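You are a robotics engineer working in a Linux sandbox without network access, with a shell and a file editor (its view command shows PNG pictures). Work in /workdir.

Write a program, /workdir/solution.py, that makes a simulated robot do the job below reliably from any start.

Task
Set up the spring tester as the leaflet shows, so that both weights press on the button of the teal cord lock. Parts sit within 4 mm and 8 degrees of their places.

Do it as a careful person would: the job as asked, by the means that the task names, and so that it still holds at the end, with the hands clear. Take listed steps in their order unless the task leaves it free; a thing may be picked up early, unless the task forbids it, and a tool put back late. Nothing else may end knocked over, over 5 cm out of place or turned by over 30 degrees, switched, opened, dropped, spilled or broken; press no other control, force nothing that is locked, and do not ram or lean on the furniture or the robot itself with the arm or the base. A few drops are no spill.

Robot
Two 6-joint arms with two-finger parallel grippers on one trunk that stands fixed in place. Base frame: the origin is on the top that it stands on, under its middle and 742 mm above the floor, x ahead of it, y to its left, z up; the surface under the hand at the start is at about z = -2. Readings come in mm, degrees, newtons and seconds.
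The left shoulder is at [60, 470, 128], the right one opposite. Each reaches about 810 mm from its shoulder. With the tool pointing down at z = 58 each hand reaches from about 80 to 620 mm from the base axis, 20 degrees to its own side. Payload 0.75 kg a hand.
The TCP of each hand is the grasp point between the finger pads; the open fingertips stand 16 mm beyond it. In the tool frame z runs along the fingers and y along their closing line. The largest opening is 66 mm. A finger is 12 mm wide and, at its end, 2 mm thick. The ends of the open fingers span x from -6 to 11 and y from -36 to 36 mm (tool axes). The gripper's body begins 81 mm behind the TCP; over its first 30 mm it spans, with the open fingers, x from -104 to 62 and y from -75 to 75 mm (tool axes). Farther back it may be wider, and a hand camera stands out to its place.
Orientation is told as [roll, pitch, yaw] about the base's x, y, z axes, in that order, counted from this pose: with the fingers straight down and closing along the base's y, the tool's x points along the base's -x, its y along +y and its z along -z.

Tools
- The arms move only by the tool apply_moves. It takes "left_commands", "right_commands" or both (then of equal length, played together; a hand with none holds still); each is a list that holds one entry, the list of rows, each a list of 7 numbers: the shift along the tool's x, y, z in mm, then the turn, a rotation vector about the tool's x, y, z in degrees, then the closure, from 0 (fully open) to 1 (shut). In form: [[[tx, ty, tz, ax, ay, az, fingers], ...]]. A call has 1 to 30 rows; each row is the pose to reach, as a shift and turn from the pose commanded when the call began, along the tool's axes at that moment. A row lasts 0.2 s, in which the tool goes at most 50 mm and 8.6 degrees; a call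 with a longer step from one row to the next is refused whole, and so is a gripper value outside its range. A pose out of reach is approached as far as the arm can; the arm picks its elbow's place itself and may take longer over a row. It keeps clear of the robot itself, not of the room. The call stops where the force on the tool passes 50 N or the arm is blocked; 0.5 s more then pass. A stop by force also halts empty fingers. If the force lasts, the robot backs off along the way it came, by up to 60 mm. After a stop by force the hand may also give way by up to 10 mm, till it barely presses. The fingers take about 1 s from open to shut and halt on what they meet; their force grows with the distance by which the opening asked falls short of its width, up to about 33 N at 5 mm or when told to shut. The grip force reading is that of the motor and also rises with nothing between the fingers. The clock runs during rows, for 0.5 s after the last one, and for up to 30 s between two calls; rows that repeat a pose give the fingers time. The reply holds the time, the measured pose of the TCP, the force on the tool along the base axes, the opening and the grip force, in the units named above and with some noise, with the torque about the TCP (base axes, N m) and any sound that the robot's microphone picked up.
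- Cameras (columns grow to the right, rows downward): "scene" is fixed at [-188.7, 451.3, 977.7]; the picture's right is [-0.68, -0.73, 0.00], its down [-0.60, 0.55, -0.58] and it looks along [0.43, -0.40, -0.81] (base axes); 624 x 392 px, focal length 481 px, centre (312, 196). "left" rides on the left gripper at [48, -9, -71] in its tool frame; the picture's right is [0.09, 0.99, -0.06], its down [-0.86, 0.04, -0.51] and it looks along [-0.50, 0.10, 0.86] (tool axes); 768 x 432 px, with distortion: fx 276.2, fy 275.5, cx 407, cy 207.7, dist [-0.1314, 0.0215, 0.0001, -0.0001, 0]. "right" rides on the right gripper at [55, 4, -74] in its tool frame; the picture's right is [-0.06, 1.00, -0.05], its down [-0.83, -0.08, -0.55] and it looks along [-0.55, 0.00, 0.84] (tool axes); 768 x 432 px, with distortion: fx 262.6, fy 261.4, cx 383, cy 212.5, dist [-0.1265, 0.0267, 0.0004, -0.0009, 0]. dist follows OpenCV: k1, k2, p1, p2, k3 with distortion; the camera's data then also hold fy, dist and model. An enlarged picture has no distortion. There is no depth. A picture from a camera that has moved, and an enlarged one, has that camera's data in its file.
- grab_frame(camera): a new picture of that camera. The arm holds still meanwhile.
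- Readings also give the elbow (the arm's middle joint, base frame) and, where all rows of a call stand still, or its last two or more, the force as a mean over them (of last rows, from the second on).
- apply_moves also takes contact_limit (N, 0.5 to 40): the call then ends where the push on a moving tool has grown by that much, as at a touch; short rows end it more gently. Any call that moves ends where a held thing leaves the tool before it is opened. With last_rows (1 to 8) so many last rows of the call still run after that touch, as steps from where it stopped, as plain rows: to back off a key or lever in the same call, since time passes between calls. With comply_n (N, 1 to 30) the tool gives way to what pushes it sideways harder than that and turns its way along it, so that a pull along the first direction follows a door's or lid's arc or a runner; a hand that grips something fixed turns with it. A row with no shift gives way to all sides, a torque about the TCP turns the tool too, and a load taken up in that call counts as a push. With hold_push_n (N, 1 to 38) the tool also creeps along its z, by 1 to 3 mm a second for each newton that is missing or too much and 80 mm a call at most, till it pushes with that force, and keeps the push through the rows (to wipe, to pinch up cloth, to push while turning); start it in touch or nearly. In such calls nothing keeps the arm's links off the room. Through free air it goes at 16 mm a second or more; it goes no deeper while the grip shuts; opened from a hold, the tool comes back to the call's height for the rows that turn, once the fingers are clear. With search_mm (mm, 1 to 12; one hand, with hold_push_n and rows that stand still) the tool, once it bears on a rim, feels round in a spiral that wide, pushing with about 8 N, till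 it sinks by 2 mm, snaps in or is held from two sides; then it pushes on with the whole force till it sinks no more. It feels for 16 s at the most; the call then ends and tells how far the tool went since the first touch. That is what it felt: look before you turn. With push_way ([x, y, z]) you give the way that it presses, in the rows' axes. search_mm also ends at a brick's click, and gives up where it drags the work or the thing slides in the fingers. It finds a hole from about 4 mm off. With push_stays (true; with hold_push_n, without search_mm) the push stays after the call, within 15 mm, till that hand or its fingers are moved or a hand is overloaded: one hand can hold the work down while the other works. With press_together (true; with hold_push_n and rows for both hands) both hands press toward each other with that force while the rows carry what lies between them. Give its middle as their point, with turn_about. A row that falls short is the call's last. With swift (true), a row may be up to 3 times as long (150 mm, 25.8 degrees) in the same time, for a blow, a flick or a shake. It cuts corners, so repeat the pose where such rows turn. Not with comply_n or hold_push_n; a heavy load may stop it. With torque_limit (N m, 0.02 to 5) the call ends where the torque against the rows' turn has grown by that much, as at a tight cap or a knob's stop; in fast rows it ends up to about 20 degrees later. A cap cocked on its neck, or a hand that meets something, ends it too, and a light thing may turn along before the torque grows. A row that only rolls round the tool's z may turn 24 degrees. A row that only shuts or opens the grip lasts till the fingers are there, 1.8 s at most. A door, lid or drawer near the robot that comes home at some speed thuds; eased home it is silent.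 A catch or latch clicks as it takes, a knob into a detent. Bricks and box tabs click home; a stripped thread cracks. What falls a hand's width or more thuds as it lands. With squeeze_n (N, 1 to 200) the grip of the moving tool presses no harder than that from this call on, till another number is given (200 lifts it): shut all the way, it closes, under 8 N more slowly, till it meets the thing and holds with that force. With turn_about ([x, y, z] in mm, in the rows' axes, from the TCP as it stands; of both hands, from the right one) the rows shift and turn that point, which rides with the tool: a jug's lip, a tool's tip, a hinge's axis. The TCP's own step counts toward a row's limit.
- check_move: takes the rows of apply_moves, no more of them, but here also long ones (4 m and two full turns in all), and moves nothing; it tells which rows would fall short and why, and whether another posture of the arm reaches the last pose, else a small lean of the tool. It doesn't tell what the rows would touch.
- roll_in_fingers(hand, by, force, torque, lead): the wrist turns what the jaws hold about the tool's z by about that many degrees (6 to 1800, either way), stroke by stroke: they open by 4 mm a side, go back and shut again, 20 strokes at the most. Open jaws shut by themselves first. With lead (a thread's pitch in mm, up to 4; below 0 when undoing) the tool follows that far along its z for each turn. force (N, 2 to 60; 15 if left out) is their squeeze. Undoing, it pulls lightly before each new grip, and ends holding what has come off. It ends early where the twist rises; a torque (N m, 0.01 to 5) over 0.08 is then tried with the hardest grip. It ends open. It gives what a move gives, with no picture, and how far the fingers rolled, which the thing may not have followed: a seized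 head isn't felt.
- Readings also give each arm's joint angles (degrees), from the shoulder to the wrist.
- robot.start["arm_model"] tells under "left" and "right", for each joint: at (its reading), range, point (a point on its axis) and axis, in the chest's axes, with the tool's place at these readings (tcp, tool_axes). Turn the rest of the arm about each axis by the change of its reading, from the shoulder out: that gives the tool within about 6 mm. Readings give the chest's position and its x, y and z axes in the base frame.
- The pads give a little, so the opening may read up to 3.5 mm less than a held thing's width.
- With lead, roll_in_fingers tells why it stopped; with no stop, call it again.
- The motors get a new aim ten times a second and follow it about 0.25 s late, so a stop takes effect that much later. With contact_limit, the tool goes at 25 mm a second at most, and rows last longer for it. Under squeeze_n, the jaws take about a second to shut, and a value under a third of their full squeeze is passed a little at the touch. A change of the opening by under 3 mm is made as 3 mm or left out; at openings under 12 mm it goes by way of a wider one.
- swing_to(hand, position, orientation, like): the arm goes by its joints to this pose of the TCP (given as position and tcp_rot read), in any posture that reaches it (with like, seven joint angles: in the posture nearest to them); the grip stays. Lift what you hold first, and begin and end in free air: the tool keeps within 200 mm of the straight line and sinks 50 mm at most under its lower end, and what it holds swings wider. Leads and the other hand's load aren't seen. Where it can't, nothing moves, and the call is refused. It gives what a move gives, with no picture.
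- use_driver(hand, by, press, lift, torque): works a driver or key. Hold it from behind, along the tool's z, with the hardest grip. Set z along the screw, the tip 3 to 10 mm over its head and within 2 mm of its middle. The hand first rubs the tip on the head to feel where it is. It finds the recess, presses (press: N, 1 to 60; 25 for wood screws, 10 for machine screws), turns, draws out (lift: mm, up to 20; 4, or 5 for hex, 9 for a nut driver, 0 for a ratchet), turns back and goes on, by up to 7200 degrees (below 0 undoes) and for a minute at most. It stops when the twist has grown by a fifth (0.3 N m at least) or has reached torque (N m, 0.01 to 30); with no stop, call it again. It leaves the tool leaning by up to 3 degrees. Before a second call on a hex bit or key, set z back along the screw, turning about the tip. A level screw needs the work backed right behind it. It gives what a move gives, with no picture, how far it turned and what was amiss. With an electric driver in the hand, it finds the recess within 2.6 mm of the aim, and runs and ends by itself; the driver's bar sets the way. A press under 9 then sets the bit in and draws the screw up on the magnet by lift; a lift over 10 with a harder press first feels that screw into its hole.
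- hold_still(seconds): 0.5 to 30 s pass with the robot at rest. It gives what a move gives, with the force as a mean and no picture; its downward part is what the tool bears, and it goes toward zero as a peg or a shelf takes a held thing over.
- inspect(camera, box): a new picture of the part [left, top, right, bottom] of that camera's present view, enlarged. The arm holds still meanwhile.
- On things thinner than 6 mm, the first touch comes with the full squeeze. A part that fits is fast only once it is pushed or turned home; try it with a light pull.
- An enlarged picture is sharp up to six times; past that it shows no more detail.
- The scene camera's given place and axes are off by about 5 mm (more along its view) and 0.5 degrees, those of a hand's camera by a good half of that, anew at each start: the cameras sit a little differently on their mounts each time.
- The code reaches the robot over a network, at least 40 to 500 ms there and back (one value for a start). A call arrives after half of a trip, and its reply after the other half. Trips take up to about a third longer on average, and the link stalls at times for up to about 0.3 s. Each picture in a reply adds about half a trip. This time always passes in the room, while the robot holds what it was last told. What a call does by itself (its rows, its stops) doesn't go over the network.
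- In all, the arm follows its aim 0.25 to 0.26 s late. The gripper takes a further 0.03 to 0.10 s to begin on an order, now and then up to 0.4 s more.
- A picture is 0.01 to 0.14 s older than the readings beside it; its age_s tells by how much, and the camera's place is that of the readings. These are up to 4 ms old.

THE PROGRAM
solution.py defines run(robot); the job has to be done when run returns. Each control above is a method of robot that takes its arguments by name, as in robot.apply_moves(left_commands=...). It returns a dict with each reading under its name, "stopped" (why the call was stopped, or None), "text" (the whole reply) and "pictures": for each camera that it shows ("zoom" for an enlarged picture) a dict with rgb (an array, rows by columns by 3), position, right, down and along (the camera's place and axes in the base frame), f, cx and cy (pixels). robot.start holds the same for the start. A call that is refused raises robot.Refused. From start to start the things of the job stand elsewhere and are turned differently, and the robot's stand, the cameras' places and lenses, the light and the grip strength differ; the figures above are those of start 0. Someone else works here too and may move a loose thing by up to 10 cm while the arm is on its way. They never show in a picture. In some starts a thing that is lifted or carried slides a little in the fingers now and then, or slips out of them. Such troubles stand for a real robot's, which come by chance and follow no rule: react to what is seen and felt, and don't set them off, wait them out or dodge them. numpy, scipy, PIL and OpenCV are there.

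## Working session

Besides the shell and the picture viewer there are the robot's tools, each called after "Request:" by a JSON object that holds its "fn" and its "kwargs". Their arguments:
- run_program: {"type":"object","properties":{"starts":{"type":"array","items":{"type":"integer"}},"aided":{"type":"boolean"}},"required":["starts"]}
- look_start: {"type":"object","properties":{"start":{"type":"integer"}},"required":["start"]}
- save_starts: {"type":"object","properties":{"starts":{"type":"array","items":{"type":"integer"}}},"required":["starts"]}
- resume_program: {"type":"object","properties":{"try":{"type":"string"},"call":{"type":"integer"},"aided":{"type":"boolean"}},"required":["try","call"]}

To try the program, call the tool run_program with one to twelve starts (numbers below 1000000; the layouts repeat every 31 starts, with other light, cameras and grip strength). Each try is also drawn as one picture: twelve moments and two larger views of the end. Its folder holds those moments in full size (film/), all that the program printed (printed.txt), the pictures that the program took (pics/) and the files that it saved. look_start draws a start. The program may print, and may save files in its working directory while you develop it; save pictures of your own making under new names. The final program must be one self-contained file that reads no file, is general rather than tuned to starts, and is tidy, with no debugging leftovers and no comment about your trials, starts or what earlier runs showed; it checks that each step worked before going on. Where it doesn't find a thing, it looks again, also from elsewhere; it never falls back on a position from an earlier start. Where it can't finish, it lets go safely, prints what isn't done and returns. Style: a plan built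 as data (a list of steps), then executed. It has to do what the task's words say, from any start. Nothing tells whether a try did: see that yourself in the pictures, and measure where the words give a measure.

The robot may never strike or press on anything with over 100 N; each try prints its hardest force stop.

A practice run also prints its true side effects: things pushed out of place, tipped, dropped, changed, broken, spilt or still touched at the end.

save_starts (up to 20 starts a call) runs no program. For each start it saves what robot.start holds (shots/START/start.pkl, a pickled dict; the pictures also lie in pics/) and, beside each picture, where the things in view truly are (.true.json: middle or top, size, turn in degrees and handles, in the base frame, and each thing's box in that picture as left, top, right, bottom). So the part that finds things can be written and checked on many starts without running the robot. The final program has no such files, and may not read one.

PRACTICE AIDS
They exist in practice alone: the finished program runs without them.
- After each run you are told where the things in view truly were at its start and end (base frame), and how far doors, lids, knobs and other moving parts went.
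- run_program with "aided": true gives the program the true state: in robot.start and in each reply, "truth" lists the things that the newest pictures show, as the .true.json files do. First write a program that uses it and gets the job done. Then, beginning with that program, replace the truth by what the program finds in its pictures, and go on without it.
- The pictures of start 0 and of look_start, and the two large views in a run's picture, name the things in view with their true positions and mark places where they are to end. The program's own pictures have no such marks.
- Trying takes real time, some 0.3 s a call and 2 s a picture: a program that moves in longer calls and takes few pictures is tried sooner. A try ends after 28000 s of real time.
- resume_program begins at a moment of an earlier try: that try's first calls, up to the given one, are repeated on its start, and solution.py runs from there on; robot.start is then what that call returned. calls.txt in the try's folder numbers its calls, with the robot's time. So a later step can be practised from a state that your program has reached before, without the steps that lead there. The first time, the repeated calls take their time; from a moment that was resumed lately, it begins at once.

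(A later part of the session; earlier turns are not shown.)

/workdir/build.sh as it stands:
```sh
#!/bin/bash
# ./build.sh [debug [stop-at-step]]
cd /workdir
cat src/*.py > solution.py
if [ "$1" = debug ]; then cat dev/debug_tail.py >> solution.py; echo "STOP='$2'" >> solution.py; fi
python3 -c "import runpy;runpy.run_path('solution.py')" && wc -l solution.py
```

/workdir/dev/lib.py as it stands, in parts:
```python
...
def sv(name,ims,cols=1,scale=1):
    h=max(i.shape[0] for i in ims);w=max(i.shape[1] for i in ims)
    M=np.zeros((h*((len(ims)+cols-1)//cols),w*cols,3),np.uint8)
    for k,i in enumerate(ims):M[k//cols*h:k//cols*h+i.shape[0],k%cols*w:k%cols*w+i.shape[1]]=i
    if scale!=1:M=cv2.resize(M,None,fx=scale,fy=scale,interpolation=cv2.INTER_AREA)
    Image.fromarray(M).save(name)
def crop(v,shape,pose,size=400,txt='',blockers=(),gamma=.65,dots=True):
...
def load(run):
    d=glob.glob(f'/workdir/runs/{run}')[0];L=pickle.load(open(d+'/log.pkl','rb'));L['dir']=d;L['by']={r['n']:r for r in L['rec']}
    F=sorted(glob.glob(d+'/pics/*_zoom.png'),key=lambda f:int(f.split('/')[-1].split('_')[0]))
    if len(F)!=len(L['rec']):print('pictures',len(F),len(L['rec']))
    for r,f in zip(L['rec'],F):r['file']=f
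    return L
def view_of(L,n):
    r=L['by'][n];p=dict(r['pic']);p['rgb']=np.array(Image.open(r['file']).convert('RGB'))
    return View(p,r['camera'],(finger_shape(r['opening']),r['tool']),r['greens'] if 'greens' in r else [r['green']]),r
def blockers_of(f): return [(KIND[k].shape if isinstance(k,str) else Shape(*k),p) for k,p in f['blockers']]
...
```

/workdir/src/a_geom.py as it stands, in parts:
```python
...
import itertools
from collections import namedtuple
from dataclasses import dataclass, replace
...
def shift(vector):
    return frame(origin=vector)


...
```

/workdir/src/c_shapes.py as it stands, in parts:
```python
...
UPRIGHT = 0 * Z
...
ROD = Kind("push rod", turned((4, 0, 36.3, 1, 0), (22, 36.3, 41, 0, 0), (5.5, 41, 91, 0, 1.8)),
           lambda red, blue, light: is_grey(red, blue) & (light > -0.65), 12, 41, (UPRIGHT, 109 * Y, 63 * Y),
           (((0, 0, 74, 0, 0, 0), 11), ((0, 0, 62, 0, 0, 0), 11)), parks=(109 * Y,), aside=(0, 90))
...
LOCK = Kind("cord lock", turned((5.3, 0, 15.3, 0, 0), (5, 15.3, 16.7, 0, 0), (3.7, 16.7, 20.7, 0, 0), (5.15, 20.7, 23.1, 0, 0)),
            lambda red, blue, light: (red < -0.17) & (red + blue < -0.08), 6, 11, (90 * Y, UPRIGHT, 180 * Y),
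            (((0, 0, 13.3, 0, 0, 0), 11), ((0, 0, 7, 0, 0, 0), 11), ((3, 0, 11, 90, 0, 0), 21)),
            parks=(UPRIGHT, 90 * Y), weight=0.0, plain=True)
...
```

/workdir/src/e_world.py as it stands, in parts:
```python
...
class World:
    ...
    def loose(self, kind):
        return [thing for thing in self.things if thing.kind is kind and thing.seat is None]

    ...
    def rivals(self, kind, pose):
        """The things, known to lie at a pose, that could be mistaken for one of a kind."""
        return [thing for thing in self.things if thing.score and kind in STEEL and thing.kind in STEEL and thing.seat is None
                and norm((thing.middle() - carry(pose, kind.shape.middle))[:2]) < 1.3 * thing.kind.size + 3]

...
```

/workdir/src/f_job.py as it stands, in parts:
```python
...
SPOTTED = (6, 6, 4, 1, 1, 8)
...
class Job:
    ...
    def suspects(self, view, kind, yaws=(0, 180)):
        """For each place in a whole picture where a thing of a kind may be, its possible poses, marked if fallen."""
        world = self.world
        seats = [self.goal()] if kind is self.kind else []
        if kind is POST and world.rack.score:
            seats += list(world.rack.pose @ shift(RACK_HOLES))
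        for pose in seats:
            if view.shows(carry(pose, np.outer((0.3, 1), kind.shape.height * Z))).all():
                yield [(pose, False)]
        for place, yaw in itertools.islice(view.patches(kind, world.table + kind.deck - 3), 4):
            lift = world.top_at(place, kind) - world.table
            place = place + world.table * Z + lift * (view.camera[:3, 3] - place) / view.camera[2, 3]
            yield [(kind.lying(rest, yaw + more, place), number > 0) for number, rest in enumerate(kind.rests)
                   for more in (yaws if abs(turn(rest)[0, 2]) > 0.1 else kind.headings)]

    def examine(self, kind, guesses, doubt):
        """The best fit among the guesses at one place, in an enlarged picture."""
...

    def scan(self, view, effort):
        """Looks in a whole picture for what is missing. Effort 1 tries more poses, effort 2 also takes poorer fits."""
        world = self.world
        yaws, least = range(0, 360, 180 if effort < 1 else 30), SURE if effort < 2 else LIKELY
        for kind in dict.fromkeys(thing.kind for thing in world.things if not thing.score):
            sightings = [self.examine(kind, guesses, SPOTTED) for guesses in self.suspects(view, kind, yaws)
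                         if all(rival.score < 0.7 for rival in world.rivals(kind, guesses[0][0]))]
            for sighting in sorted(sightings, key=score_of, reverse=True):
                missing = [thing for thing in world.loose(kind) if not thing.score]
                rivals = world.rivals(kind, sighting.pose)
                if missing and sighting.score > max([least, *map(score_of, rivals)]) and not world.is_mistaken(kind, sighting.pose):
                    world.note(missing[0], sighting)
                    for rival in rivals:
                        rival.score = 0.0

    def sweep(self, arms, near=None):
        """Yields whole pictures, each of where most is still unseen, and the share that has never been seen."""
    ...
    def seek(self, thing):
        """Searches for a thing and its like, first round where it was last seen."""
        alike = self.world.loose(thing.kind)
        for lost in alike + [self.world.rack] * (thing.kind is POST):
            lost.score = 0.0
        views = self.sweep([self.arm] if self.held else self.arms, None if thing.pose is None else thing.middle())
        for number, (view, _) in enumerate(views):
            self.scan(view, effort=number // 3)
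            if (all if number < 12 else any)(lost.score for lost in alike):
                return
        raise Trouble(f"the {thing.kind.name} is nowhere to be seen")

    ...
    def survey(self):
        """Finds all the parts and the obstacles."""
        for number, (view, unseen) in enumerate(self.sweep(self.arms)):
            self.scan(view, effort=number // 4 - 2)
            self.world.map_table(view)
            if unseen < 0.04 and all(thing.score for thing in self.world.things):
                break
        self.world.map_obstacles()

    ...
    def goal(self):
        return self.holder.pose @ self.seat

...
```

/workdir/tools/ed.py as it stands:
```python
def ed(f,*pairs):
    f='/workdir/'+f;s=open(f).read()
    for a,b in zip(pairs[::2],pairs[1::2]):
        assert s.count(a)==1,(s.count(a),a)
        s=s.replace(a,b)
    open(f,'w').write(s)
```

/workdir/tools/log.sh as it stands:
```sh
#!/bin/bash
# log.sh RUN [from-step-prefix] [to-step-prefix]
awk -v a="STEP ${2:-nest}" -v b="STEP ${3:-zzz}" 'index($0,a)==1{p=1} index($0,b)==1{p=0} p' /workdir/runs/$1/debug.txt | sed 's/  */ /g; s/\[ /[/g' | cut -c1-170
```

```bash
cd /workdir && tools/log.sh 029_start101 "push rod" "first weight" | awk '$1!="examine" && $1!="go" && $1!="line" && $1!="settle"{print} $1=="examine"{n=NF; x=$(n-2);y=$(n-1);gsub(/\[/,"",x); if(x*x+y*y<900)print}' | head -60; grep -h -A3 "STEP cord" runs/029_start95/debug.txt >/dev/null; tools/log.sh 029_start95 "cord" "first post" | grep -v -E "^ (line|settle)" | head -30
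```

```text
STEP push rod through the bridge call 394 t 828.1 cpu 228
 plan push rod left 0.3 lean 8.0 [-40. -86. 116. -6. 53. -6.] None 1.3 s
 sight 398 push rod True 0.78 [-0.11 -0.76 0.67 0.03 0.36 -0.03] at [290.2 264. 39.9] z[0.01 0. 1. ] err [-0.8 7. -1.1]
 plan push rod left 0.1 lean 7.0 [-40. -86. 115. -6. 53. -6.] None 1.2 s
 grip 406 4 0.7 [-0.2 0.48 -0.01 0.4 -0.1 -0.05] 9.9 at [289.8 264.4 78.6] z[0.01 0.01 1. ] err [-0.2 7.4 -1.4]
 FAULT push rod 5 14 [309. 202. 195.]
 TROUBLE 407 injected drop
 SEEK push rod
 examine 417 push rod 0.51 at [393.7 146.5 13.9] z[0.58 -0.75 -0.33] err [-1.3 7.5 -1.1]
 examine 418 push rod 0.11 at [521.3 151.6 14. ] z[0.13 0.93 -0.33] err [126.3 12.6 -1. ]
 examine 478 push rod 0.2 at [393.9 138.1 21. ] z[0.55 -0.76 -0.34] err [-1.1 -0.9 6. ]
 examine 481 push rod 0.16 at [389.1 110.2 22.1] z[-0.26 -0.78 0.57] err [-5.9 -28.8 7.1]
 examine 488 push rod 0.2 at [419.1 133.4 8. ] z[0.84 0.29 0.47] err [24.1 -5.6 -7. ]
 TROUBLE 595 the push rod is nowhere to be seen
 SEEK push rod
 examine 631 push rod 0.37 at [390.9 144.3 21.8] z[0.59 -0.7 -0.41] err [-4.1 5.3 6.8]
 examine 686 push rod 0.46 at [391.5 146.4 14.1] z[0.58 -0.74 -0.33] err [-3.5 7.4 -0.9]
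 TROUBLE 774 the push rod is nowhere to be seen
 SEEK push rod
 examine 874 push rod 0.33 at [395.7 146.3 12.6] z[0.58 -0.75 -0.33] err [0.7 7.3 -2.4]
 examine 886 push rod 0.62 at [394.3 145.4 15.3] z[0.58 -0.75 -0.33] err [-0.7 6.4 0.3]
 plan push rod left 27.5 lean 17.0 [-48. -57. 93. 13. 36. -2.] (array([106.98, -84. , 28.76]), array([0.95, 0. , -0.33])) 10.0 s
 sight 893 push rod True 0.71 [-0.46 -0.12 -1.99 0.16 0.13 -0.09] at [393.9 145.3 13.3] z[0.58 -0.75 -0.33] err [-1.1 6.3 -1.7]
 plan push rod left 27.1 lean 17.0 [-48. -57. 93. 13. 36. -2.] (array([106.98, -84. , 28.76]), array([0.95, 0. , -0.33])) 9.3 s
 grip 907 4 0.65 [6.94 -0.76 -2.49 0.24 -0.83 0.31] 9.9 at [389.6 151.2 63.4] z[0.58 -0.75 -0.32] err [-0.4 6.2 -1.6]
 grip 910 4 0.73 [-0.02 -0.08 -0.13 0.06 -0.13 0.08] 9.9 at [147.4 -83.6 42.3] z[0.95 -0. -0.32] err [-0.6 6.4 0.3]
 plan push rod right 20.5 lean 64.0 [53. -34. 73. 42. 100. -144.] None 9.6 s
 sight 927 push rod True 0.74 [1.81 -0.24 -0.75 -0.02 -0.38 -1.03] at [152.2 -86.9 14. ] z[0.95 -0.02 -0.32] err [2.2 5.1 -1. ]
 plan push rod right 19.8 lean 63.0 [52. -34. 74. 42. 99. -144.] None 9.7 s
 grip 935 4 0.72 [0.1 -0.08 -0.18 0.04 -0.02 0.04] 9.9 at [152.3 -87.3 63. ] z[0.95 -0.02 -0.31] err [2.3 4.7 -1. ]
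 sight 939 base True 0.75 [0.28 -0.37 -0.67 0.02 0.1 -0.01] at [228.3 61.2 3.5] z[0. 0. 1.] err [-0.7 6.2 -1.5]
 grip 940 4 0.78 [0.12 -0. -0.08 0.13 0.11 0.13] 9.9 at [281.7 24.1 126.5] z[-0. 0.01 1. ] err [0.7 7.1 -0.5]
 sight 944 base True 0.37 [0.26 0.31 -0.12 -0.01 0.01 0.28] at [228.5 61.5 3.4] z[0. 0. 1.] err [-0.5 6.5 -1.6]
 grip 945 4 0.75 [-0.04 -0.02 0.05 0.03 -0.01 0.03] 9.9 at [228.8 61.1 117.3] z[-0. -0. 1.] err [-0.2 6.1 -0.7]
 sight 959 base True 0.53 [-0.43 -0.49 0.44 -0.03 -0. -0.08] at [228.1 60.9 3.8] z[0. 0. 1.] err [-0.9 5.9 -1.2]
 sight 960 push rod True 0.78 [-0.46 0.8 -0.4 -0.21 -0.79 0. ] at [227.9 61.8 83.4] z[-0.01 0. 1. ] err [-0.1 5.8 -0.6]
STEP cord lock into the nest, button up call 187 t 448.2 cpu 76
 plan cord lock right 10.6 lean 7.0 [57. -52. 84. -3. 53. 5.] (array([69.83, -129.83, 2.37]), array([0.71, -0.71, 0. ])) 23.6 s
 go 189 left [320. 423. 330.] [-11. -93. 75. 1. 107. -7.] off [-0.9 0.1 1.3]
 go 191 right [324. -84. 42.] [57. -54. 82. -3. 57. 5.] off [-0.5 1.8 1.4]
 sight 193 cord lock True 0.72 [0.44 -0.42 3.37 -0. 0. -0.01] at [327.2 -81.6 3. ] z[-0.59 -0.8 0.01] err [5.2 3.4 1. ]
 plan cord lock right 8.5 lean -28.0 [64. -60. 105. -50. 25. -132.] (array([366. , 132. , -2.93]), array([0., 0., 1.])) 24.1 s
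 go 195 right [316. -92. 41.] [64. -64. 105. -43. 29. -139.] off [-0.2 -2.3 -0. ]
 sight 197 cord lock True 0.47 [-0.47 -0.66 -4.69 0.11 -0.08 -0.11] at [326. -82. 2.2] z[-0.6 -0.8 0.01] err [4. 3. 0.2]
 plan cord lock right 8.5 lean -28.0 [65. -60. 106. -51. 25. -131.] (array([366. , 132. , -2.93]), array([0., 0., 1.])) 24.5 s
 TROUBLE 210 the cord lock can't be made out in the fingers
 go 213 right [189. -60. 61.] [54. -37. 68. 43. 99. -131.] off [-0.5 -1.1 -2.7]
 sight 215 base True 0.65 [-0.17 0.8 0.18 -0.28 0.01 -0.25] at [174.5 -59.6 6.8] z[-0. 0. 1.] err [4.5 3.4 0.8]
 grip 216 67 0.5 [1.35 -1.74 -1.05 0.17 -2.15 0.09] 9.9 at [175.7 -60. 45.5] z[0.03 0.01 1. ] err [3.7 3. 1.5]
 sight 220 base True 0.64 [0.1 0.07 -0.07 -0.02 0.03 0.08] at [174.6 -59.5 6.7] z[-0. 0. 1.] err [4.6 3.5 0.7]
 grip 221 4 0.53 [0. -0. 0.14 -0.05 1.77 0.07] 9.9 at [175.4 -60.3 39.2] z[-0.04 0.01 1. ] err [4.4 2.7 1.2]
 wiggle 229 [-0.66 0.01 1. ] [-0.6, -1.1, 0.9]
 wiggle 231 [-0.35 0.41 0.92] [2.7, 3.5, 1.0]
 sight 237 base True 0.66 [0.08 -0.2 -0.16 0.05 0. -0.12] at [174.6 -59.7 6.6] z[-0. 0. 1.] err [4.6 3.3 0.6]
 sight 238 cord lock True 0.59 [-0.06 -0.15 -0.12 0.06 0.04 0. ] at [174.5 -59.9 25.5] z[-0. -0. 1.] err [4.5 3.1 0.5]
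```

```bash
cd /workdir && python3 - <<'E'
exec(open('dev/lib.py').read())
L=load('029_start95')
ims=[]
for n in (193,197,210,216):
    v,r=view_of(L,n);f=max(r['fits'],key=lambda f:f['support'])
    print(n,len(r['fits']),f['score'],f['support'],r['fits'][0]['score'],r['fits'][0]['support'],max(x['score'] for x in r['fits']))
    ims.append(crop(v,LOCK.shape,f['pose'],300,str(n),blockers_of(f)))
for n in (193,197,210,216):
    v,r=view_of(L,n);f=r['fits'][0]
    ims.append(crop(v,LOCK.shape,f['pose'],300,str(n),blockers_of(f),dots=False))
sv('v/a.png',ims,4)
E
```

```text
193 1 0.7151056906973532 174.6553579669426 0.7151056906973532 174.6553579669426 0.7151056906973532
197 3 0.4716061548405386 81.08755217497297 0.4699506175335857 78.39792908642303 0.4716061548405386
210 67 0.2991639458123576 46.58156059680465 0.265581977530522 42.09076678173029 0.3368417314109688
216 67 0.49667824084979956 102.80133564295511 0.4619799279933532 89.85936178874651 0.49667824084979956
```

View /workdir/v/a.png

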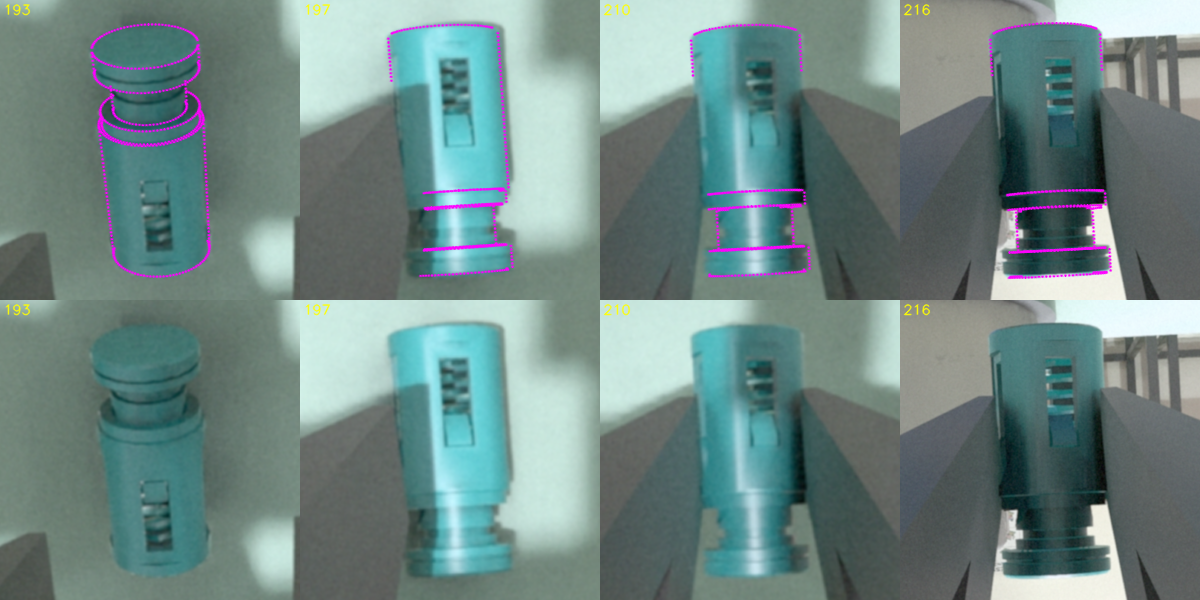

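```bash
cd /workdir && python3 - <<'E'
exec(open('/workdir/tools/ed.py').read())
ed('src/c_shapes.py',"(UPRIGHT, 109 * Y, 63 * Y)","(UPRIGHT, 109 * Y, 63 * Y, 86 * Y)")
ed('src/f_job.py',
"        seats = [self.goal()] if kind is self.kind else []\n",
"        seats = [self.goal(), shift(self.depth * Z) @ self.goal()] if kind is self.kind else []\n",
'''    def scan(self, view, effort):
        """Looks in a whole picture for what is missing. Effort 1 tries more poses, effort 2 also takes poorer fits."""
''','''    def scan(self, view, effort, earlier):
        """Looks in a whole picture for what is missing. Effort 1 tries more poses; 2 takes poorer fits, `earlier` ones too."""
''',
'''            sightings = [self.examine(kind, guesses, SPOTTED) for guesses in self.suspects(view, kind, yaws)
                         if all(rival.score < 0.7 for rival in world.rivals(kind, guesses[0][0]))]
            for sighting in sorted(sightings, key=score_of, reverse=True):
''','''            earlier[kind] += [self.examine(kind, guesses, SPOTTED) for guesses in self.suspects(view, kind, yaws)
                              if all(rival.score < 0.7 for rival in world.rivals(kind, guesses[0][0]))]
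            for sighting in sorted(earlier[kind], key=score_of, reverse=True):
''',
'''        alike = self.world.loose(thing.kind)
''','''        alike, earlier = self.world.loose(thing.kind), defaultdict(list)
''',
"self.scan(view, effort=number // 3)","self.scan(view, number // 3, earlier)",
'''        for number, (view, unseen) in enumerate(self.sweep(self.arms)):
            self.scan(view, effort=number // 4 - 2)
''','''        earlier = defaultdict(list)
        for number, (view, unseen) in enumerate(self.sweep(self.arms)):
            self.scan(view, number // 4 - 2, earlier)
''')
ed('src/a_geom.py',"import namedtuple","import defaultdict, namedtuple")
E
./build.sh debug
```

```text
1514 solution.py
```

Request:
{"fn": "run_program", "kwargs": {"starts": [107,108,109,110,111,112,124,125,126,127,128,129]}}

```text
start 107: the program ran to its end; ended at 831 s after 467 calls; force stops 0; side effects: none; picture: runs/030_start107/film.png
truly, at the start (base frame, mm): tester base middle [142.0, 212.0, -1.0], turned 163.0 degrees; brass nest middle [58.0, 273.0, -2.0], turned 68.0 degrees; cord lock middle [154.0, 67.0, -5.0], turned 168.0 degrees; tester post middle [288.0, 412.0, 32.0], turned 129.0 degrees; tester post middle [337.0, 408.0, 32.0], turned 7.0 degrees; guide bridge middle [223.0, -118.0, -3.0], turned 154.0 degrees; push rod middle [281.0, 131.0, 36.0], turned 142.0 degrees; ring weight middle [312.0, 258.0, -1.0], turned 161.0 degrees; ring weight middle [281.0, 4.0, -1.0], turned 163.0 degrees; leaflet middle [375.0, -515.0, 123.0], turned -73.0 degrees; tester rack middle [309.0, 368.0, 1.0], turned -94.0 degrees; large lock barrel middle [136.0, -278.0, 16.0], turned -92.0 degrees; barrel rack middle [119.0, -312.0,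 -1.0], turned -117.0 degrees; leaflet middle [538.0, 110.0, 123.0], turned -95.0 degrees
truly, at the end (base frame, mm): tester base middle [142.0, 212.0, -1.0], turned 163.0 degrees; brass nest middle [142.0, 212.0, 10.0], turned -6.0 degrees; cord lock middle [142.0, 212.0, 18.0], turned -1.0 degrees; tester post middle [102.0, 224.0, 28.0], turned 57.0 degrees; tester post middle [183.0, 200.0, 28.0], turned -36.0 degrees; guide bridge middle [143.0, 212.0, 55.0], turned -17.0 degrees; push rod middle [143.0, 212.0, 76.0], turned 55.0 degrees; ring weight middle [144.0, 212.0, 81.0], turned 145.0 degrees; ring weight middle [143.0, 213.0, 99.0], turned 177.0 degrees; leaflet middle [375.0, -515.0, 123.0], turned -73.0 degrees; tester rack middle [309.0, 369.0, 1.0], turned -94.0 degrees; large lock barrel middle [136.0, -278.0, 16.0], turned -92.0 degrees; barrel rack middle [119.0, -312.0, -1.0], turned -117.0 degrees; teal lock button middle [142.0, 212.0, 28.0], slid to 1.2 (shut 0.0, open 4.0)
truly, parts that move: teal lock button slides from 0 (shut) to 4 (open) mm: -0 at the start, -0 to 1.2 on the way, 1.2 at the end
The spring tester is set up.

start 108: the program ran to its end; ended at 1037 s after 530 calls; force stops 0; side effects: none; picture: runs/030_start108/film.png
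truly, at the start (base frame, mm): tester base middle [248.0, -41.0, 4.0], turned -13.0 degrees; brass nest middle [404.0, -42.0, 3.0], turned -7.0 degrees; cord lock middle [195.0, 252.0, 0.0], turned -51.0 degrees; tester post middle [301.0, 150.0, 37.0], turned -56.0 degrees; tester post middle [350.0, 138.0, 37.0], turned 105.0 degrees; guide bridge middle [191.0, -181.0, 2.0], turned -20.0 degrees; push rod middle [406.0, 66.0, 40.0], turned -11.0 degrees; ring weight middle [319.0, -227.0, 4.0], turned -95.0 degrees; ring weight middle [360.0, -154.0, 4.0], turned -53.0 degrees; tester rack middle [315.0, 103.0, 6.0], turned -104.0 degrees; leaflet middle [609.0, 54.0, 127.0], turned -91.0 degrees; large lock barrel middle [243.0, -395.0, 20.0], turned -94.0 degrees; large lock barrel middle [224.0, -428.0, 20.0], turned -154.0 degrees; barrel rack middle [224.0, -428.0, 4.0], turned -119.0 degrees
truly, at the end (base frame, mm): tester base middle [248.0, -41.0, 4.0], turned -13.0 degrees; brass nest middle [248.0, -41.0, 15.0], turned 15.0 degrees; cord lock middle [249.0, -41.0, 22.0], turned -43.0 degrees; tester post middle [289.0, -50.0, 33.0], turned -64.0 degrees; tester post middle [208.0, -31.0, 33.0], turned 76.0 degrees; guide bridge middle [248.0, -41.0, 60.0], turned -13.0 degrees; push rod middle [248.0, -40.0, 81.0], turned -41.0 degrees; ring weight middle [248.0, -39.0, 104.0], turned -74.0 degrees; ring weight middle [248.0, -40.0, 85.0], turned -36.0 degrees; large lock barrel middle [243.0, -395.0, 20.0], turned -94.0 degrees; large lock barrel middle [224.0, -428.0, 20.0], turned -154.0 degrees; large lock barrel middle [206.0, -461.0, 20.0], turned -109.0 degrees; barrel rack middle [224.0, -428.0, 4.0], turned -119.0 degrees; leaflet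 middle [525.0, -680.0, 127.0], turned -93.0 degrees
truly, parts that move: teal lock button slides from 0 (shut) to 4 (open) mm: -0 at the start, -0 to 1.3 on the way, 1.3 at the end
The spring tester is set up.

start 109: the program ran to its end; ended at 919 s after 499 calls; force stops 0; side effects: none; picture: runs/030_start109/film.png
truly, at the start (base frame, mm): tester base middle [183.0, 64.0, 2.0], turned -108.0 degrees; brass nest middle [288.0, 95.0, 1.0], turned 124.0 degrees; cord lock middle [215.0, -42.0, -1.0], turned -118.0 degrees; tester post middle [45.0, 274.0, 35.0], turned 90.0 degrees; tester post middle [91.0, 295.0, 35.0], turned -20.0 degrees; guide bridge middle [288.0, -121.0, 0.0], turned -66.0 degrees; push rod middle [297.0, 331.0, 39.0], turned 161.0 degrees; ring weight middle [320.0, 59.0, 2.0], turned -152.0 degrees; ring weight middle [174.0, -286.0, 2.0], turned -59.0 degrees; teal lock button middle [220.0, -32.0, -1.0], slid to -0.0 (shut 0.0, open 4.0); leaflet middle [496.0, 13.0, 126.0], turned -83.0 degrees; tester rack middle [86.0, 246.0, 4.0], turned -65.0 degrees; large lock barrel middle [286.0, -406.0, 19.0], turned -35.0 degrees
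truly, at the end (base frame, mm): tester base middle [183.0, 64.0, 2.0], turned -108.0 degrees; brass nest middle [183.0, 65.0, 13.0], turned 103.0 degrees; cord lock middle [183.0, 65.0, 21.0], turned 76.0 degrees; tester post middle [196.0, 104.0, 31.0], turned 108.0 degrees; tester post middle [170.0, 24.0, 31.0], turned 102.0 degrees; guide bridge middle [183.0, 64.0, 58.0], turned -108.0 degrees; push rod middle [183.0, 65.0, 80.0], turned 112.0 degrees; ring weight middle [183.0, 65.0, 84.0], turned -171.0 degrees; ring weight middle [182.0, 65.0, 102.0], turned 102.0 degrees; large lock barrel middle [305.0, -439.0, 19.0], turned -95.0 degrees; large lock barrel middle [286.0, -406.0, 19.0], turned -35.0 degrees; large lock barrel middle [325.0, -472.0, 19.0], turned -50.0 degrees; barrel rack middle [305.0, -439.0, 2.0], turned -60.0 degrees; leaflet middle [552.0, -504.0, 126.0], turned -88.0 degrees; tester rack middle [86.0, 247.0, 4.0], turned -65.0 degrees
truly, parts that move: teal lock button slides from 0 (shut) to 4 (open) mm: -0 at the start, -0 to 1.3 on the way, 1.3 at the end
The spring tester is set up.

start 110: the program ran to its end; ended at 1021 s after 535 calls; force stops 0; side effects: none; picture: runs/030_start110/film.png
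truly, at the start (base frame, mm): tester base middle [198.0, -39.0, 3.0], turned 130.0 degrees; brass nest middle [303.0, 31.0, 2.0], turned -12.0 degrees; cord lock middle [415.0, 22.0, -1.0], turned -110.0 degrees; tester post middle [251.0, 181.0, 36.0], turned -6.0 degrees; tester post middle [300.0, 170.0, 36.0], turned -61.0 degrees; guide bridge middle [236.0, -430.0, 1.0], turned 10.0 degrees; push rod middle [229.0, 251.0, 40.0], turned -96.0 degrees; ring weight middle [298.0, -265.0, 3.0], turned -107.0 degrees; ring weight middle [251.0, -196.0, 3.0], turned 62.0 degrees; tester rack middle [267.0, 134.0, 5.0], turned -102.0 degrees; teal lock button middle [419.0, 32.0, -1.0], slid to -0.0 (shut 0.0, open 4.0); leaflet middle [558.0, -166.0, 127.0], turned -97.0 degrees
truly, at the end (base frame, mm): tester base middle [198.0, -39.0, 3.0], turned 130.0 degrees; brass nest middle [198.0, -39.0, 14.0], turned -34.0 degrees; cord lock middle [198.0, -39.0, 22.0], turned 54.0 degrees; tester post middle [171.0, -7.0, 32.0], turned -30.0 degrees; tester post middle [225.0, -71.0, 32.0], turned -83.0 degrees; guide bridge middle [198.0, -38.0, 59.0], turned 130.0 degrees; push rod middle [197.0, -38.0, 80.0], turned -114.0 degrees; ring weight middle [197.0, -39.0, 85.0], turned -62.0 degrees; ring weight middle [196.0, -37.0, 103.0], turned 85.0 degrees; large lock barrel middle [191.0, -520.0, 20.0], turned -108.0 degrees; large lock barrel middle [165.0, -548.0, 20.0], turned -168.0 degrees; barrel rack middle [165.0, -548.0, 3.0], turned -133.0 degrees; leaflet middle [394.0, -727.0, 127.0], turned -79.0 degrees; leaflet middle [558.0, -166.0, 127.0], turned -97.0 degrees; tester rack middle [267.0, 135.0, 5.0], turned -102.0 degrees
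truly, parts that move: teal lock button slides from 0 (shut) to 4 (open) mm: -0 at the start, -0 to 1.3 on the way, 1.3 at the end
The spring tester is set up.

start 111: the program ran to its end; ended at 1178 s after 531 calls; force stops 0; side effects: none; picture: runs/030_start111/film.png
truly, at the start (base frame, mm): tester base middle [293.0, 40.0, 8.0], turned 49.0 degrees; brass nest middle [166.0, 59.0, 7.0], turned -74.0 degrees; cord lock middle [250.0, 188.0, 4.0], turned 30.0 degrees; tester post middle [331.0, 298.0, 41.0], turned -170.0 degrees; tester post middle [380.0, 307.0, 41.0], turned 126.0 degrees; guide bridge middle [378.0, -165.0, 6.0], turned 42.0 degrees; push rod middle [346.0, 402.0, 44.0], turned -46.0 degrees; ring weight middle [238.0, -151.0, 8.0], turned -28.0 degrees; ring weight middle [173.0, -226.0, 8.0], turned 101.0 degrees; tester rack middle [363.0, 261.0, 10.0], turned -80.0 degrees; teal lock button middle [240.0, 183.0, 4.0], slid to -0.0 (shut 0.0, open 4.0); large lock barrel middle [233.0, -301.0, 24.0], turned -95.0 degrees; leaflet middle [579.0, 119.0, 131.0], turned -102.0 degrees; large lock barrel middle [214.0, -334.0, 24.0], turned -155.0 degrees; barrel rack middle [214.0, -334.0, 8.0], turned -120.0 degrees; large lock barrel middle [195.0, -367.0, 24.0], turned -110.0 degrees
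truly, at the end (base frame, mm): tester base middle [293.0, 40.0, 8.0], turned 49.0 degrees; brass nest middle [293.0, 40.0, 19.0], turned -86.0 degrees; cord lock middle [293.0, 40.0, 26.0], turned -69.0 degrees; tester post middle [320.0, 72.0, 37.0], turned 170.0 degrees; tester post middle [266.0, 8.0, 37.0], turned 91.0 degrees; guide bridge middle [293.0, 40.0, 64.0], turned 49.0 degrees; push rod middle [293.0, 41.0, 85.0], turned -99.0 degrees; ring weight middle [293.0, 42.0, 90.0], turned -9.0 degrees; ring weight middle [293.0, 43.0, 108.0], turned 120.0 degrees; large lock barrel middle [195.0, -367.0, 24.0], turned -110.0 degrees; large lock barrel middle [214.0, -334.0, 24.0], turned -155.0 degrees; leaflet middle [479.0, -592.0, 131.0], turned -81.0 degrees; large lock barrel middle [233.0, -301.0, 24.0], turned -95.0 degrees; barrel rack middle [214.0, -334.0, 8.0], turned -120.0 degrees; tester rack middle [362.0, 261.0, 10.0], turned -80.0 degrees
truly, parts that move: teal lock button slides from 0 (shut) to 4 (open) mm: -0 at the start, -0 to 1.3 on the way, 1.3 at the end
The spring tester is set up.

start 112: the program ran to its end; ended at 1292 s after 574 calls; force stops 0; side effects: none; picture: runs/030_start112/film.png
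truly, at the start (base frame, mm): tester base middle [281.0, -10.0, 0.0], turned -117.0 degrees; brass nest middle [263.0, -108.0, -1.0], turned 171.0 degrees; cord lock middle [377.0, 76.0, -3.0], turned 130.0 degrees; tester post middle [245.0, 251.0, 33.0], turned 78.0 degrees; tester post middle [284.0, 283.0, 33.0], turned 103.0 degrees; guide bridge middle [388.0, -148.0, -2.0], turned 159.0 degrees; push rod middle [165.0, -16.0, 37.0], turned -37.0 degrees; ring weight middle [310.0, -263.0, 0.0], turned 17.0 degrees; ring weight middle [401.0, -35.0, 0.0], turned -98.0 degrees; teal lock button middle [385.0, 67.0, -3.0], slid to -0.0 (shut 0.0, open 4.0); leaflet middle [586.0, -62.0, 124.0], turned -82.0 degrees; tester rack middle [291.0, 235.0, 2.0], turned -51.0 degrees; large lock barrel middle [335.0, -444.0, 17.0], turned -90.0 degrees; large lock barrel middle [319.0, -478.0, 17.0], turned -150.0 degrees; barrel rack middle [319.0, -478.0, 0.0], turned -115.0 degrees
truly, at the end (base frame, mm): tester base middle [281.0, -10.0, 0.0], turned -117.0 degrees; brass nest middle [280.0, -10.0, 11.0], turned 170.0 degrees; cord lock middle [280.0, -10.0, 19.0], turned 137.0 degrees; tester post middle [262.0, -48.0, 29.0], turned 56.0 degrees; tester post middle [300.0, 27.0, 29.0], turned 83.0 degrees; guide bridge middle [281.0, -10.0, 56.0], turned -117.0 degrees; push rod middle [281.0, -11.0, 78.0], turned -49.0 degrees; ring weight middle [281.0, -12.0, 101.0], turned 80.0 degrees; ring weight middle [281.0, -12.0, 82.0], turned -80.0 degrees; large lock barrel middle [335.0, -444.0, 17.0], turned -90.0 degrees; large lock barrel middle [319.0, -478.0, 17.0], turned -150.0 degrees; large lock barrel middle [303.0, -513.0, 17.0], turned -105.0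 degrees; barrel rack middle [319.0, -478.0, 0.0], turned -115.0 degrees; tester rack middle [291.0, 235.0, 2.0], turned -50.0 degrees; leaflet middle [585.0, -589.0, 124.0], turned -65.0 degrees
truly, parts that move: teal lock button slides from 0 (shut) to 4 (open) mm: -0 at the start, -0 to 1.2 on the way, 1.2 at the end
second weight onto the rod: the fingers do not hold the weight
The spring tester is set up.

start 124: the program ran to its end; ended at 939 s after 488 calls; force stops 0; side effects: none; picture: runs/030_start124/film.png
truly, at the start (base frame, mm): tester base middle [85.0, 132.0, 7.0], turned -62.0 degrees; brass nest middle [316.0, 24.0, 6.0], turned -153.0 degrees; cord lock middle [250.0, 152.0, 3.0], turned -35.0 degrees; tester post middle [308.0, 350.0, 40.0], turned -25.0 degrees; tester post middle [354.0, 368.0, 40.0], turned -52.0 degrees; guide bridge middle [384.0, 136.0, 5.0], turned 19.0 degrees; push rod middle [289.0, 318.0, 44.0], turned -3.0 degrees; ring weight middle [156.0, -151.0, 7.0], turned 64.0 degrees; ring weight middle [216.0, -34.0, 7.0], turned -130.0 degrees; leaflet middle [484.0, -556.0, 131.0], turned -97.0 degrees; large lock barrel middle [242.0, -364.0, 24.0], turned -44.0 degrees; large lock barrel middle [220.0, -333.0, 24.0], turned -89.0 degrees; barrel rack middle [220.0, -333.0, 7.0], turned -54.0 degrees; large lock barrel middle [197.0, -303.0, 24.0], turned -29.0 degrees; tester rack middle [346.0, 320.0, 9.0], turned -68.0 degrees; button rack middle [132.0, -665.0, 7.0], turned -102.0 degrees
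truly, at the end (base frame, mm): tester base middle [85.0, 132.0, 7.0], turned -62.0 degrees; brass nest middle [86.0, 132.0, 18.0], turned 172.0 degrees; cord lock middle [85.0, 132.0, 26.0], turned -3.0 degrees; tester post middle [104.0, 95.0, 36.0], turned -50.0 degrees; tester post middle [65.0, 169.0, 36.0], turned -122.0 degrees; guide bridge middle [84.0, 132.0, 63.0], turned -62.0 degrees; push rod middle [84.0, 133.0, 84.0], turned -71.0 degrees; ring weight middle [83.0, 134.0, 107.0], turned -144.0 degrees; ring weight middle [83.0, 133.0, 89.0], turned -148.0 degrees; large lock barrel middle [242.0, -364.0, 24.0], turned -44.0 degrees; leaflet middle [484.0, -556.0, 131.0], turned -97.0 degrees; large lock barrel middle [220.0, -333.0, 24.0], turned -89.0 degrees; tester rack middle [346.0, 320.0, 9.0], turned -68.0 degrees; barrel rack middle [220.0, -333.0, 7.0], turned -54.0 degrees; large lock barrel middle [197.0, -303.0, 24.0], turned -29.0 degrees; button rack middle [132.0, -665.0, 7.0], turned -102.0 degrees
truly, parts that move: teal lock button slides from 0 (shut) to 4 (open) mm: -0 at the start, -0 to 1.3 on the way, 1.3 at the end
The spring tester is set up.

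start 125: the program ran to its end; ended at 1210 s after 548 calls; force stops 0; side effects: none; picture: runs/030_start125/film.png
truly, at the start (base frame, mm): tester base middle [232.0, 82.0, 4.0], turned -88.0 degrees; brass nest middle [156.0, 241.0, 3.0], turned -152.0 degrees; cord lock middle [289.0, 91.0, 1.0], turned -42.0 degrees; tester post middle [275.0, 329.0, 37.0], turned -178.0 degrees; tester post middle [324.0, 320.0, 37.0], turned 37.0 degrees; guide bridge middle [362.0, 151.0, 2.0], turned -108.0 degrees; push rod middle [429.0, 281.0, 41.0], turned 118.0 degrees; ring weight middle [357.0, -87.0, 4.0], turned 7.0 degrees; ring weight middle [446.0, 79.0, 4.0], turned -110.0 degrees; leaflet middle [519.0, -529.0, 128.0], turned -96.0 degrees; tester rack middle [291.0, 283.0, 6.0], turned -101.0 degrees; teal lock button middle [280.0, 98.0, 1.0], slid to -0.0 (shut 0.0, open 4.0); leaflet middle [607.0, 73.0, 128.0], turned -94.0 degrees
truly, at the end (base frame, mm): tester base middle [232.0, 82.0, 4.0], turned -88.0 degrees; brass nest middle [232.0, 82.0, 15.0], turned -148.0 degrees; cord lock middle [232.0, 82.0, 23.0], turned 62.0 degrees; tester post middle [233.0, 40.0, 33.0], turned 150.0 degrees; tester post middle [230.0, 124.0, 33.0], turned 6.0 degrees; guide bridge middle [231.0, 82.0, 60.0], turned -88.0 degrees; push rod middle [231.0, 83.0, 82.0], turned 93.0 degrees; ring weight middle [231.0, 83.0, 104.0], turned 171.0 degrees; ring weight middle [231.0, 83.0, 86.0], turned -136.0 degrees; leaflet middle [519.0, -529.0, 128.0], turned -96.0 degrees; tester rack middle [291.0, 283.0, 6.0], turned -101.0 degrees; button rack middle [211.0, -696.0, 4.0], turned -97.0 degrees
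truly, parts that move: teal lock button slides from 0 (shut) to 4 (open) mm: -0 at the start, -0 to 1.3 on the way, 1.3 at the end
The spring tester is set up.

start 126: the program ran to its end; ended at 1066 s after 511 calls; force stops 0; side effects: none; picture: runs/030_start126/film.png
truly, at the start (base frame, mm): tester base middle [170.0, -63.0, 6.0], turned -48.0 degrees; brass nest middle [381.0, 81.0, 5.0], turned -73.0 degrees; cord lock middle [322.0, -85.0, 2.0], turned 53.0 degrees; tester post middle [231.0, 282.0, 39.0], turned 127.0 degrees; tester post middle [280.0, 272.0, 39.0], turned 54.0 degrees; guide bridge middle [377.0, -110.0, 4.0], turned 77.0 degrees; push rod middle [175.0, 75.0, 42.0], turned 157.0 degrees; ring weight middle [331.0, -36.0, 6.0], turned 6.0 degrees; ring weight middle [212.0, -189.0, 6.0], turned -50.0 degrees; teal lock button middle [315.0, -94.0, 2.0], slid to -0.0 (shut 0.0, open 4.0); tester rack middle [248.0, 236.0, 8.0], turned -101.0 degrees; large lock barrel middle [283.0, -335.0, 22.0], turned -98.0 degrees; large lock barrel middle [263.0, -367.0, 22.0], turned -158.0 degrees; barrel rack middle [263.0, -367.0, 6.0], turned -123.0 degrees; large lock barrel middle [242.0, -399.0, 22.0], turned -113.0 degrees; leaflet middle [607.0, 55.0, 129.0], turned -91.0 degrees
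truly, at the end (base frame, mm): tester base middle [170.0, -63.0, 6.0], turned -48.0 degrees; brass nest middle [169.0, -62.0, 17.0], turned -104.0 degrees; cord lock middle [169.0, -62.0, 24.0], turned -131.0 degrees; tester post middle [198.0, -94.0, 35.0], turned 151.0 degrees; tester post middle [141.0, -32.0, 35.0], turned 20.0 degrees; guide bridge middle [170.0, -63.0, 62.0], turned 132.0 degrees; push rod middle [170.0, -64.0, 83.0], turned 152.0 degrees; ring weight middle [170.0, -63.0, 88.0], turned 19.0 degrees; ring weight middle [171.0, -63.0, 106.0], turned -36.0 degrees; large lock barrel middle [242.0, -399.0, 22.0], turned -113.0 degrees; large lock barrel middle [263.0, -367.0, 22.0], turned -158.0 degrees; large lock barrel middle [283.0, -335.0, 22.0], turned -98.0 degrees; leaflet middle [520.0, -528.0, 129.0], turned -101.0 degrees; barrel rack middle [263.0, -367.0, 6.0], turned -123.0 degrees; tester rack middle [246.0, 237.0, 8.0], turned -100.0 degrees
truly, parts that move: teal lock button slides from 0 (shut) to 4 (open) mm: -0 at the start, -0 to 1.3 on the way, 1.3 at the end
The spring tester is set up.

start 127: the program ran to its end; ended at 1102 s after 520 calls; force stops 0; side effects: none; picture: runs/030_start127/film.png
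truly, at the start (base frame, mm): tester base middle [162.0, 150.0, 1.0], turned 31.0 degrees; brass nest middle [187.0, -9.0, 0.0], turned 154.0 degrees; cord lock middle [408.0, 285.0, -2.0], turned -40.0 degrees; tester post middle [284.0, 374.0, 34.0], turned -172.0 degrees; tester post middle [316.0, 335.0, 34.0], turned -42.0 degrees; guide bridge middle [281.0, 9.0, -1.0], turned -120.0 degrees; push rod middle [361.0, -50.0, 38.0], turned 13.0 degrees; ring weight middle [363.0, 140.0, 1.0], turned 1.0 degrees; ring weight middle [240.0, -158.0, 1.0], turned 88.0 degrees; leaflet middle [547.0, 4.0, 125.0], turned -102.0 degrees; teal lock button middle [399.0, 292.0, -2.0], slid to -0.0 (shut 0.0, open 4.0); tester rack middle [267.0, 328.0, 3.0], turned -141.0 degrees; large lock barrel middle [244.0, -307.0, 18.0], turned -121.0 degrees; large lock barrel middle [212.0, -328.0, 18.0], turned 179.0 degrees; barrel rack middle [212.0, -328.0, 1.0], turned -146.0 degrees; large lock barrel middle [181.0, -349.0, 18.0], turned -136.0 degrees
truly, at the end (base frame, mm): tester base middle [162.0, 150.0, 1.0], turned 31.0 degrees; brass nest middle [162.0, 150.0, 12.0], turned 139.0 degrees; cord lock middle [162.0, 150.0, 20.0], turned 2.0 degrees; tester post middle [198.0, 172.0, 30.0], turned 145.0 degrees; tester post middle [126.0, 128.0, 30.0], turned -98.0 degrees; guide bridge middle [162.0, 150.0, 57.0], turned -149.0 degrees; push rod middle [162.0, 150.0, 79.0], turned -33.0 degrees; ring weight middle [163.0, 151.0, 83.0], turned -12.0 degrees; ring weight middle [162.0, 151.0, 101.0], turned -136.0 degrees; leaflet middle [408.0, -554.0, 125.0], turned -118.0 degrees; large lock barrel middle [244.0, -307.0, 18.0], turned -121.0 degrees; large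 lock barrel middle [212.0, -328.0, 18.0], turned 179.0 degrees; tester rack middle [267.0, 328.0, 3.0], turned -141.0 degrees; large lock barrel middle [181.0, -349.0, 18.0], turned -136.0 degrees; barrel rack middle [212.0, -328.0, 1.0], turned -146.0 degrees; teal lock button middle [162.0, 150.0, 30.0], slid to 1.2 (shut 0.0, open 4.0)
truly, parts that move: teal lock button slides from 0 (shut) to 4 (open) mm: -0 at the start, -0 to 1.2 on the way, 1.2 at the end
The spring tester is set up.

start 128: the program ran to its end; ended at 1055 s after 565 calls; force stops 0; side effects: none; picture: runs/030_start128/film.png
truly, at the start (base frame, mm): tester base middle [157.0, -58.0, 0.0], turned -82.0 degrees; brass nest middle [171.0, -275.0, -1.0], turned 152.0 degrees; cord lock middle [251.0, 223.0, -3.0], turned -136.0 degrees; tester post middle [314.0, 191.0, 33.0], turned -18.0 degrees; tester post middle [360.0, 171.0, 33.0], turned 91.0 degrees; guide bridge middle [357.0, -231.0, -2.0], turned -113.0 degrees; push rod middle [394.0, 78.0, 37.0], turned -98.0 degrees; ring weight middle [289.0, -99.0, 0.0], turned -150.0 degrees; ring weight middle [363.0, -111.0, 0.0], turned 168.0 degrees; leaflet middle [587.0, -131.0, 124.0], turned -90.0 degrees; teal lock button middle [260.0, 231.0, -3.0], slid to -0.0 (shut 0.0, open 4.0); tester rack middle [320.0, 143.0, 2.0], turned -114.0 degrees
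truly, at the end (base frame, mm): tester base middle [157.0, -57.0, 0.0], turned -82.0 degrees; brass nest middle [157.0, -57.0, 11.0], turned 145.0 degrees; cord lock middle [157.0, -57.0, 19.0], turned -158.0 degrees; tester post middle [163.0, -98.0, 29.0], turned -48.0 degrees; tester post middle [151.0, -15.0, 29.0], turned 47.0 degrees; guide bridge middle [156.0, -57.0, 56.0], turned -82.0 degrees; push rod middle [156.0, -57.0, 78.0], turned -136.0 degrees; ring weight middle [155.0, -58.0, 100.0], turned -126.0 degrees; ring weight middle [155.0, -57.0, 82.0], turned -169.0 degrees; large lock barrel middle [249.0, -498.0, 17.0], turned -71.0 degrees; large lock barrel middle [246.0, -536.0, 17.0], turned -131.0 degrees; barrel rack middle [246.0, -536.0, 0.0], turned -96.0 degrees; large lock barrel middle [242.0, -574.0, 17.0], turned -86.0 degrees; leaflet middle [522.0, -634.0, 124.0], turned -70.0 degrees; tester rack middle [320.0, 143.0, 2.0], turned -114.0 degrees
truly, parts that move: teal lock button slides from 0 (shut) to 4 (open) mm: -0 at the start, -0 to 1.2 on the way, 1.2 at the end
second weight onto the rod: the right arm stopped: stopped in row 9 (right hand): the held thing left the tool; the commanded pose is now the measured one
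The spring tester is set up.

start 129: the program ran to its end; ended at 1122 s after 514 calls; force stops 0; side effects: none; picture: runs/030_start129/film.png
truly, at the start (base frame, mm): tester base middle [284.0, 76.0, 1.0], turned 11.0 degrees; brass nest middle [92.0, -2.0, 0.0], turned 48.0 degrees; cord lock middle [278.0, -55.0, -3.0], turned 134.0 degrees; tester post middle [253.0, 249.0, 34.0], turned -20.0 degrees; tester post middle [302.0, 259.0, 34.0], turned -114.0 degrees; guide bridge middle [85.0, -158.0, -1.0], turned 54.0 degrees; push rod middle [158.0, 259.0, 38.0], turned -163.0 degrees; ring weight middle [167.0, 49.0, 1.0], turned -160.0 degrees; ring weight middle [376.0, -97.0, 1.0], turned -128.0 degrees; teal lock button middle [286.0, -64.0, -3.0], slid to -0.0 (shut 0.0, open 4.0); tester rack middle [286.0, 213.0, 3.0], turned -79.0 degrees; leaflet middle [509.0, 201.0, 125.0], turned -78.0 degrees; large lock barrel middle [230.0, -355.0, 18.0], turned -22.0 degrees; large lock barrel middle [256.0, -383.0, 18.0], turned -82.0 degrees; barrel rack middle [256.0, -383.0, 1.0], turned -47.0 degrees; large lock barrel middle [282.0, -411.0, 18.0], turned -37.0 degrees
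truly, at the end (base frame, mm): tester base middle [284.0, 77.0, 1.0], turned 11.0 degrees; brass nest middle [284.0, 76.0, 12.0], turned 59.0 degrees; cord lock middle [284.0, 76.0, 20.0], turned 14.0 degrees; tester post middle [325.0, 84.0, 30.0], turned -20.0 degrees; tester post middle [243.0, 68.0, 30.0], turned -143.0 degrees; guide bridge middle [284.0, 76.0, 57.0], turned 11.0 degrees; push rod middle [284.0, 75.0, 79.0], turned -152.0 degrees; ring weight middle [284.0, 75.0, 83.0], turned -180.0 degrees; ring weight middle [284.0, 75.0, 101.0], turned -101.0 degrees; large lock barrel middle [282.0, -411.0, 18.0], turned -37.0 degrees; large lock barrel middle [256.0, -383.0, 18.0], turned -82.0 degrees; large lock barrel middle [230.0, -355.0, 18.0], turned -22.0 degrees; barrel rack middle [256.0, -383.0, 1.0], turned -47.0 degrees; leaflet middle [509.0, 201.0, 125.0], turned -78.0 degrees; tester rack middle [286.0, 213.0, 3.0], turned -79.0 degrees; leaflet middle [615.0, -529.0, 125.0], turned -86.0 degrees
truly, parts that move: teal lock button slides from 0 (shut) to 4 (open) mm: -0 at the start, -0 to 1.2 on the way, 1.2 at the end
The spring tester is set up.
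```

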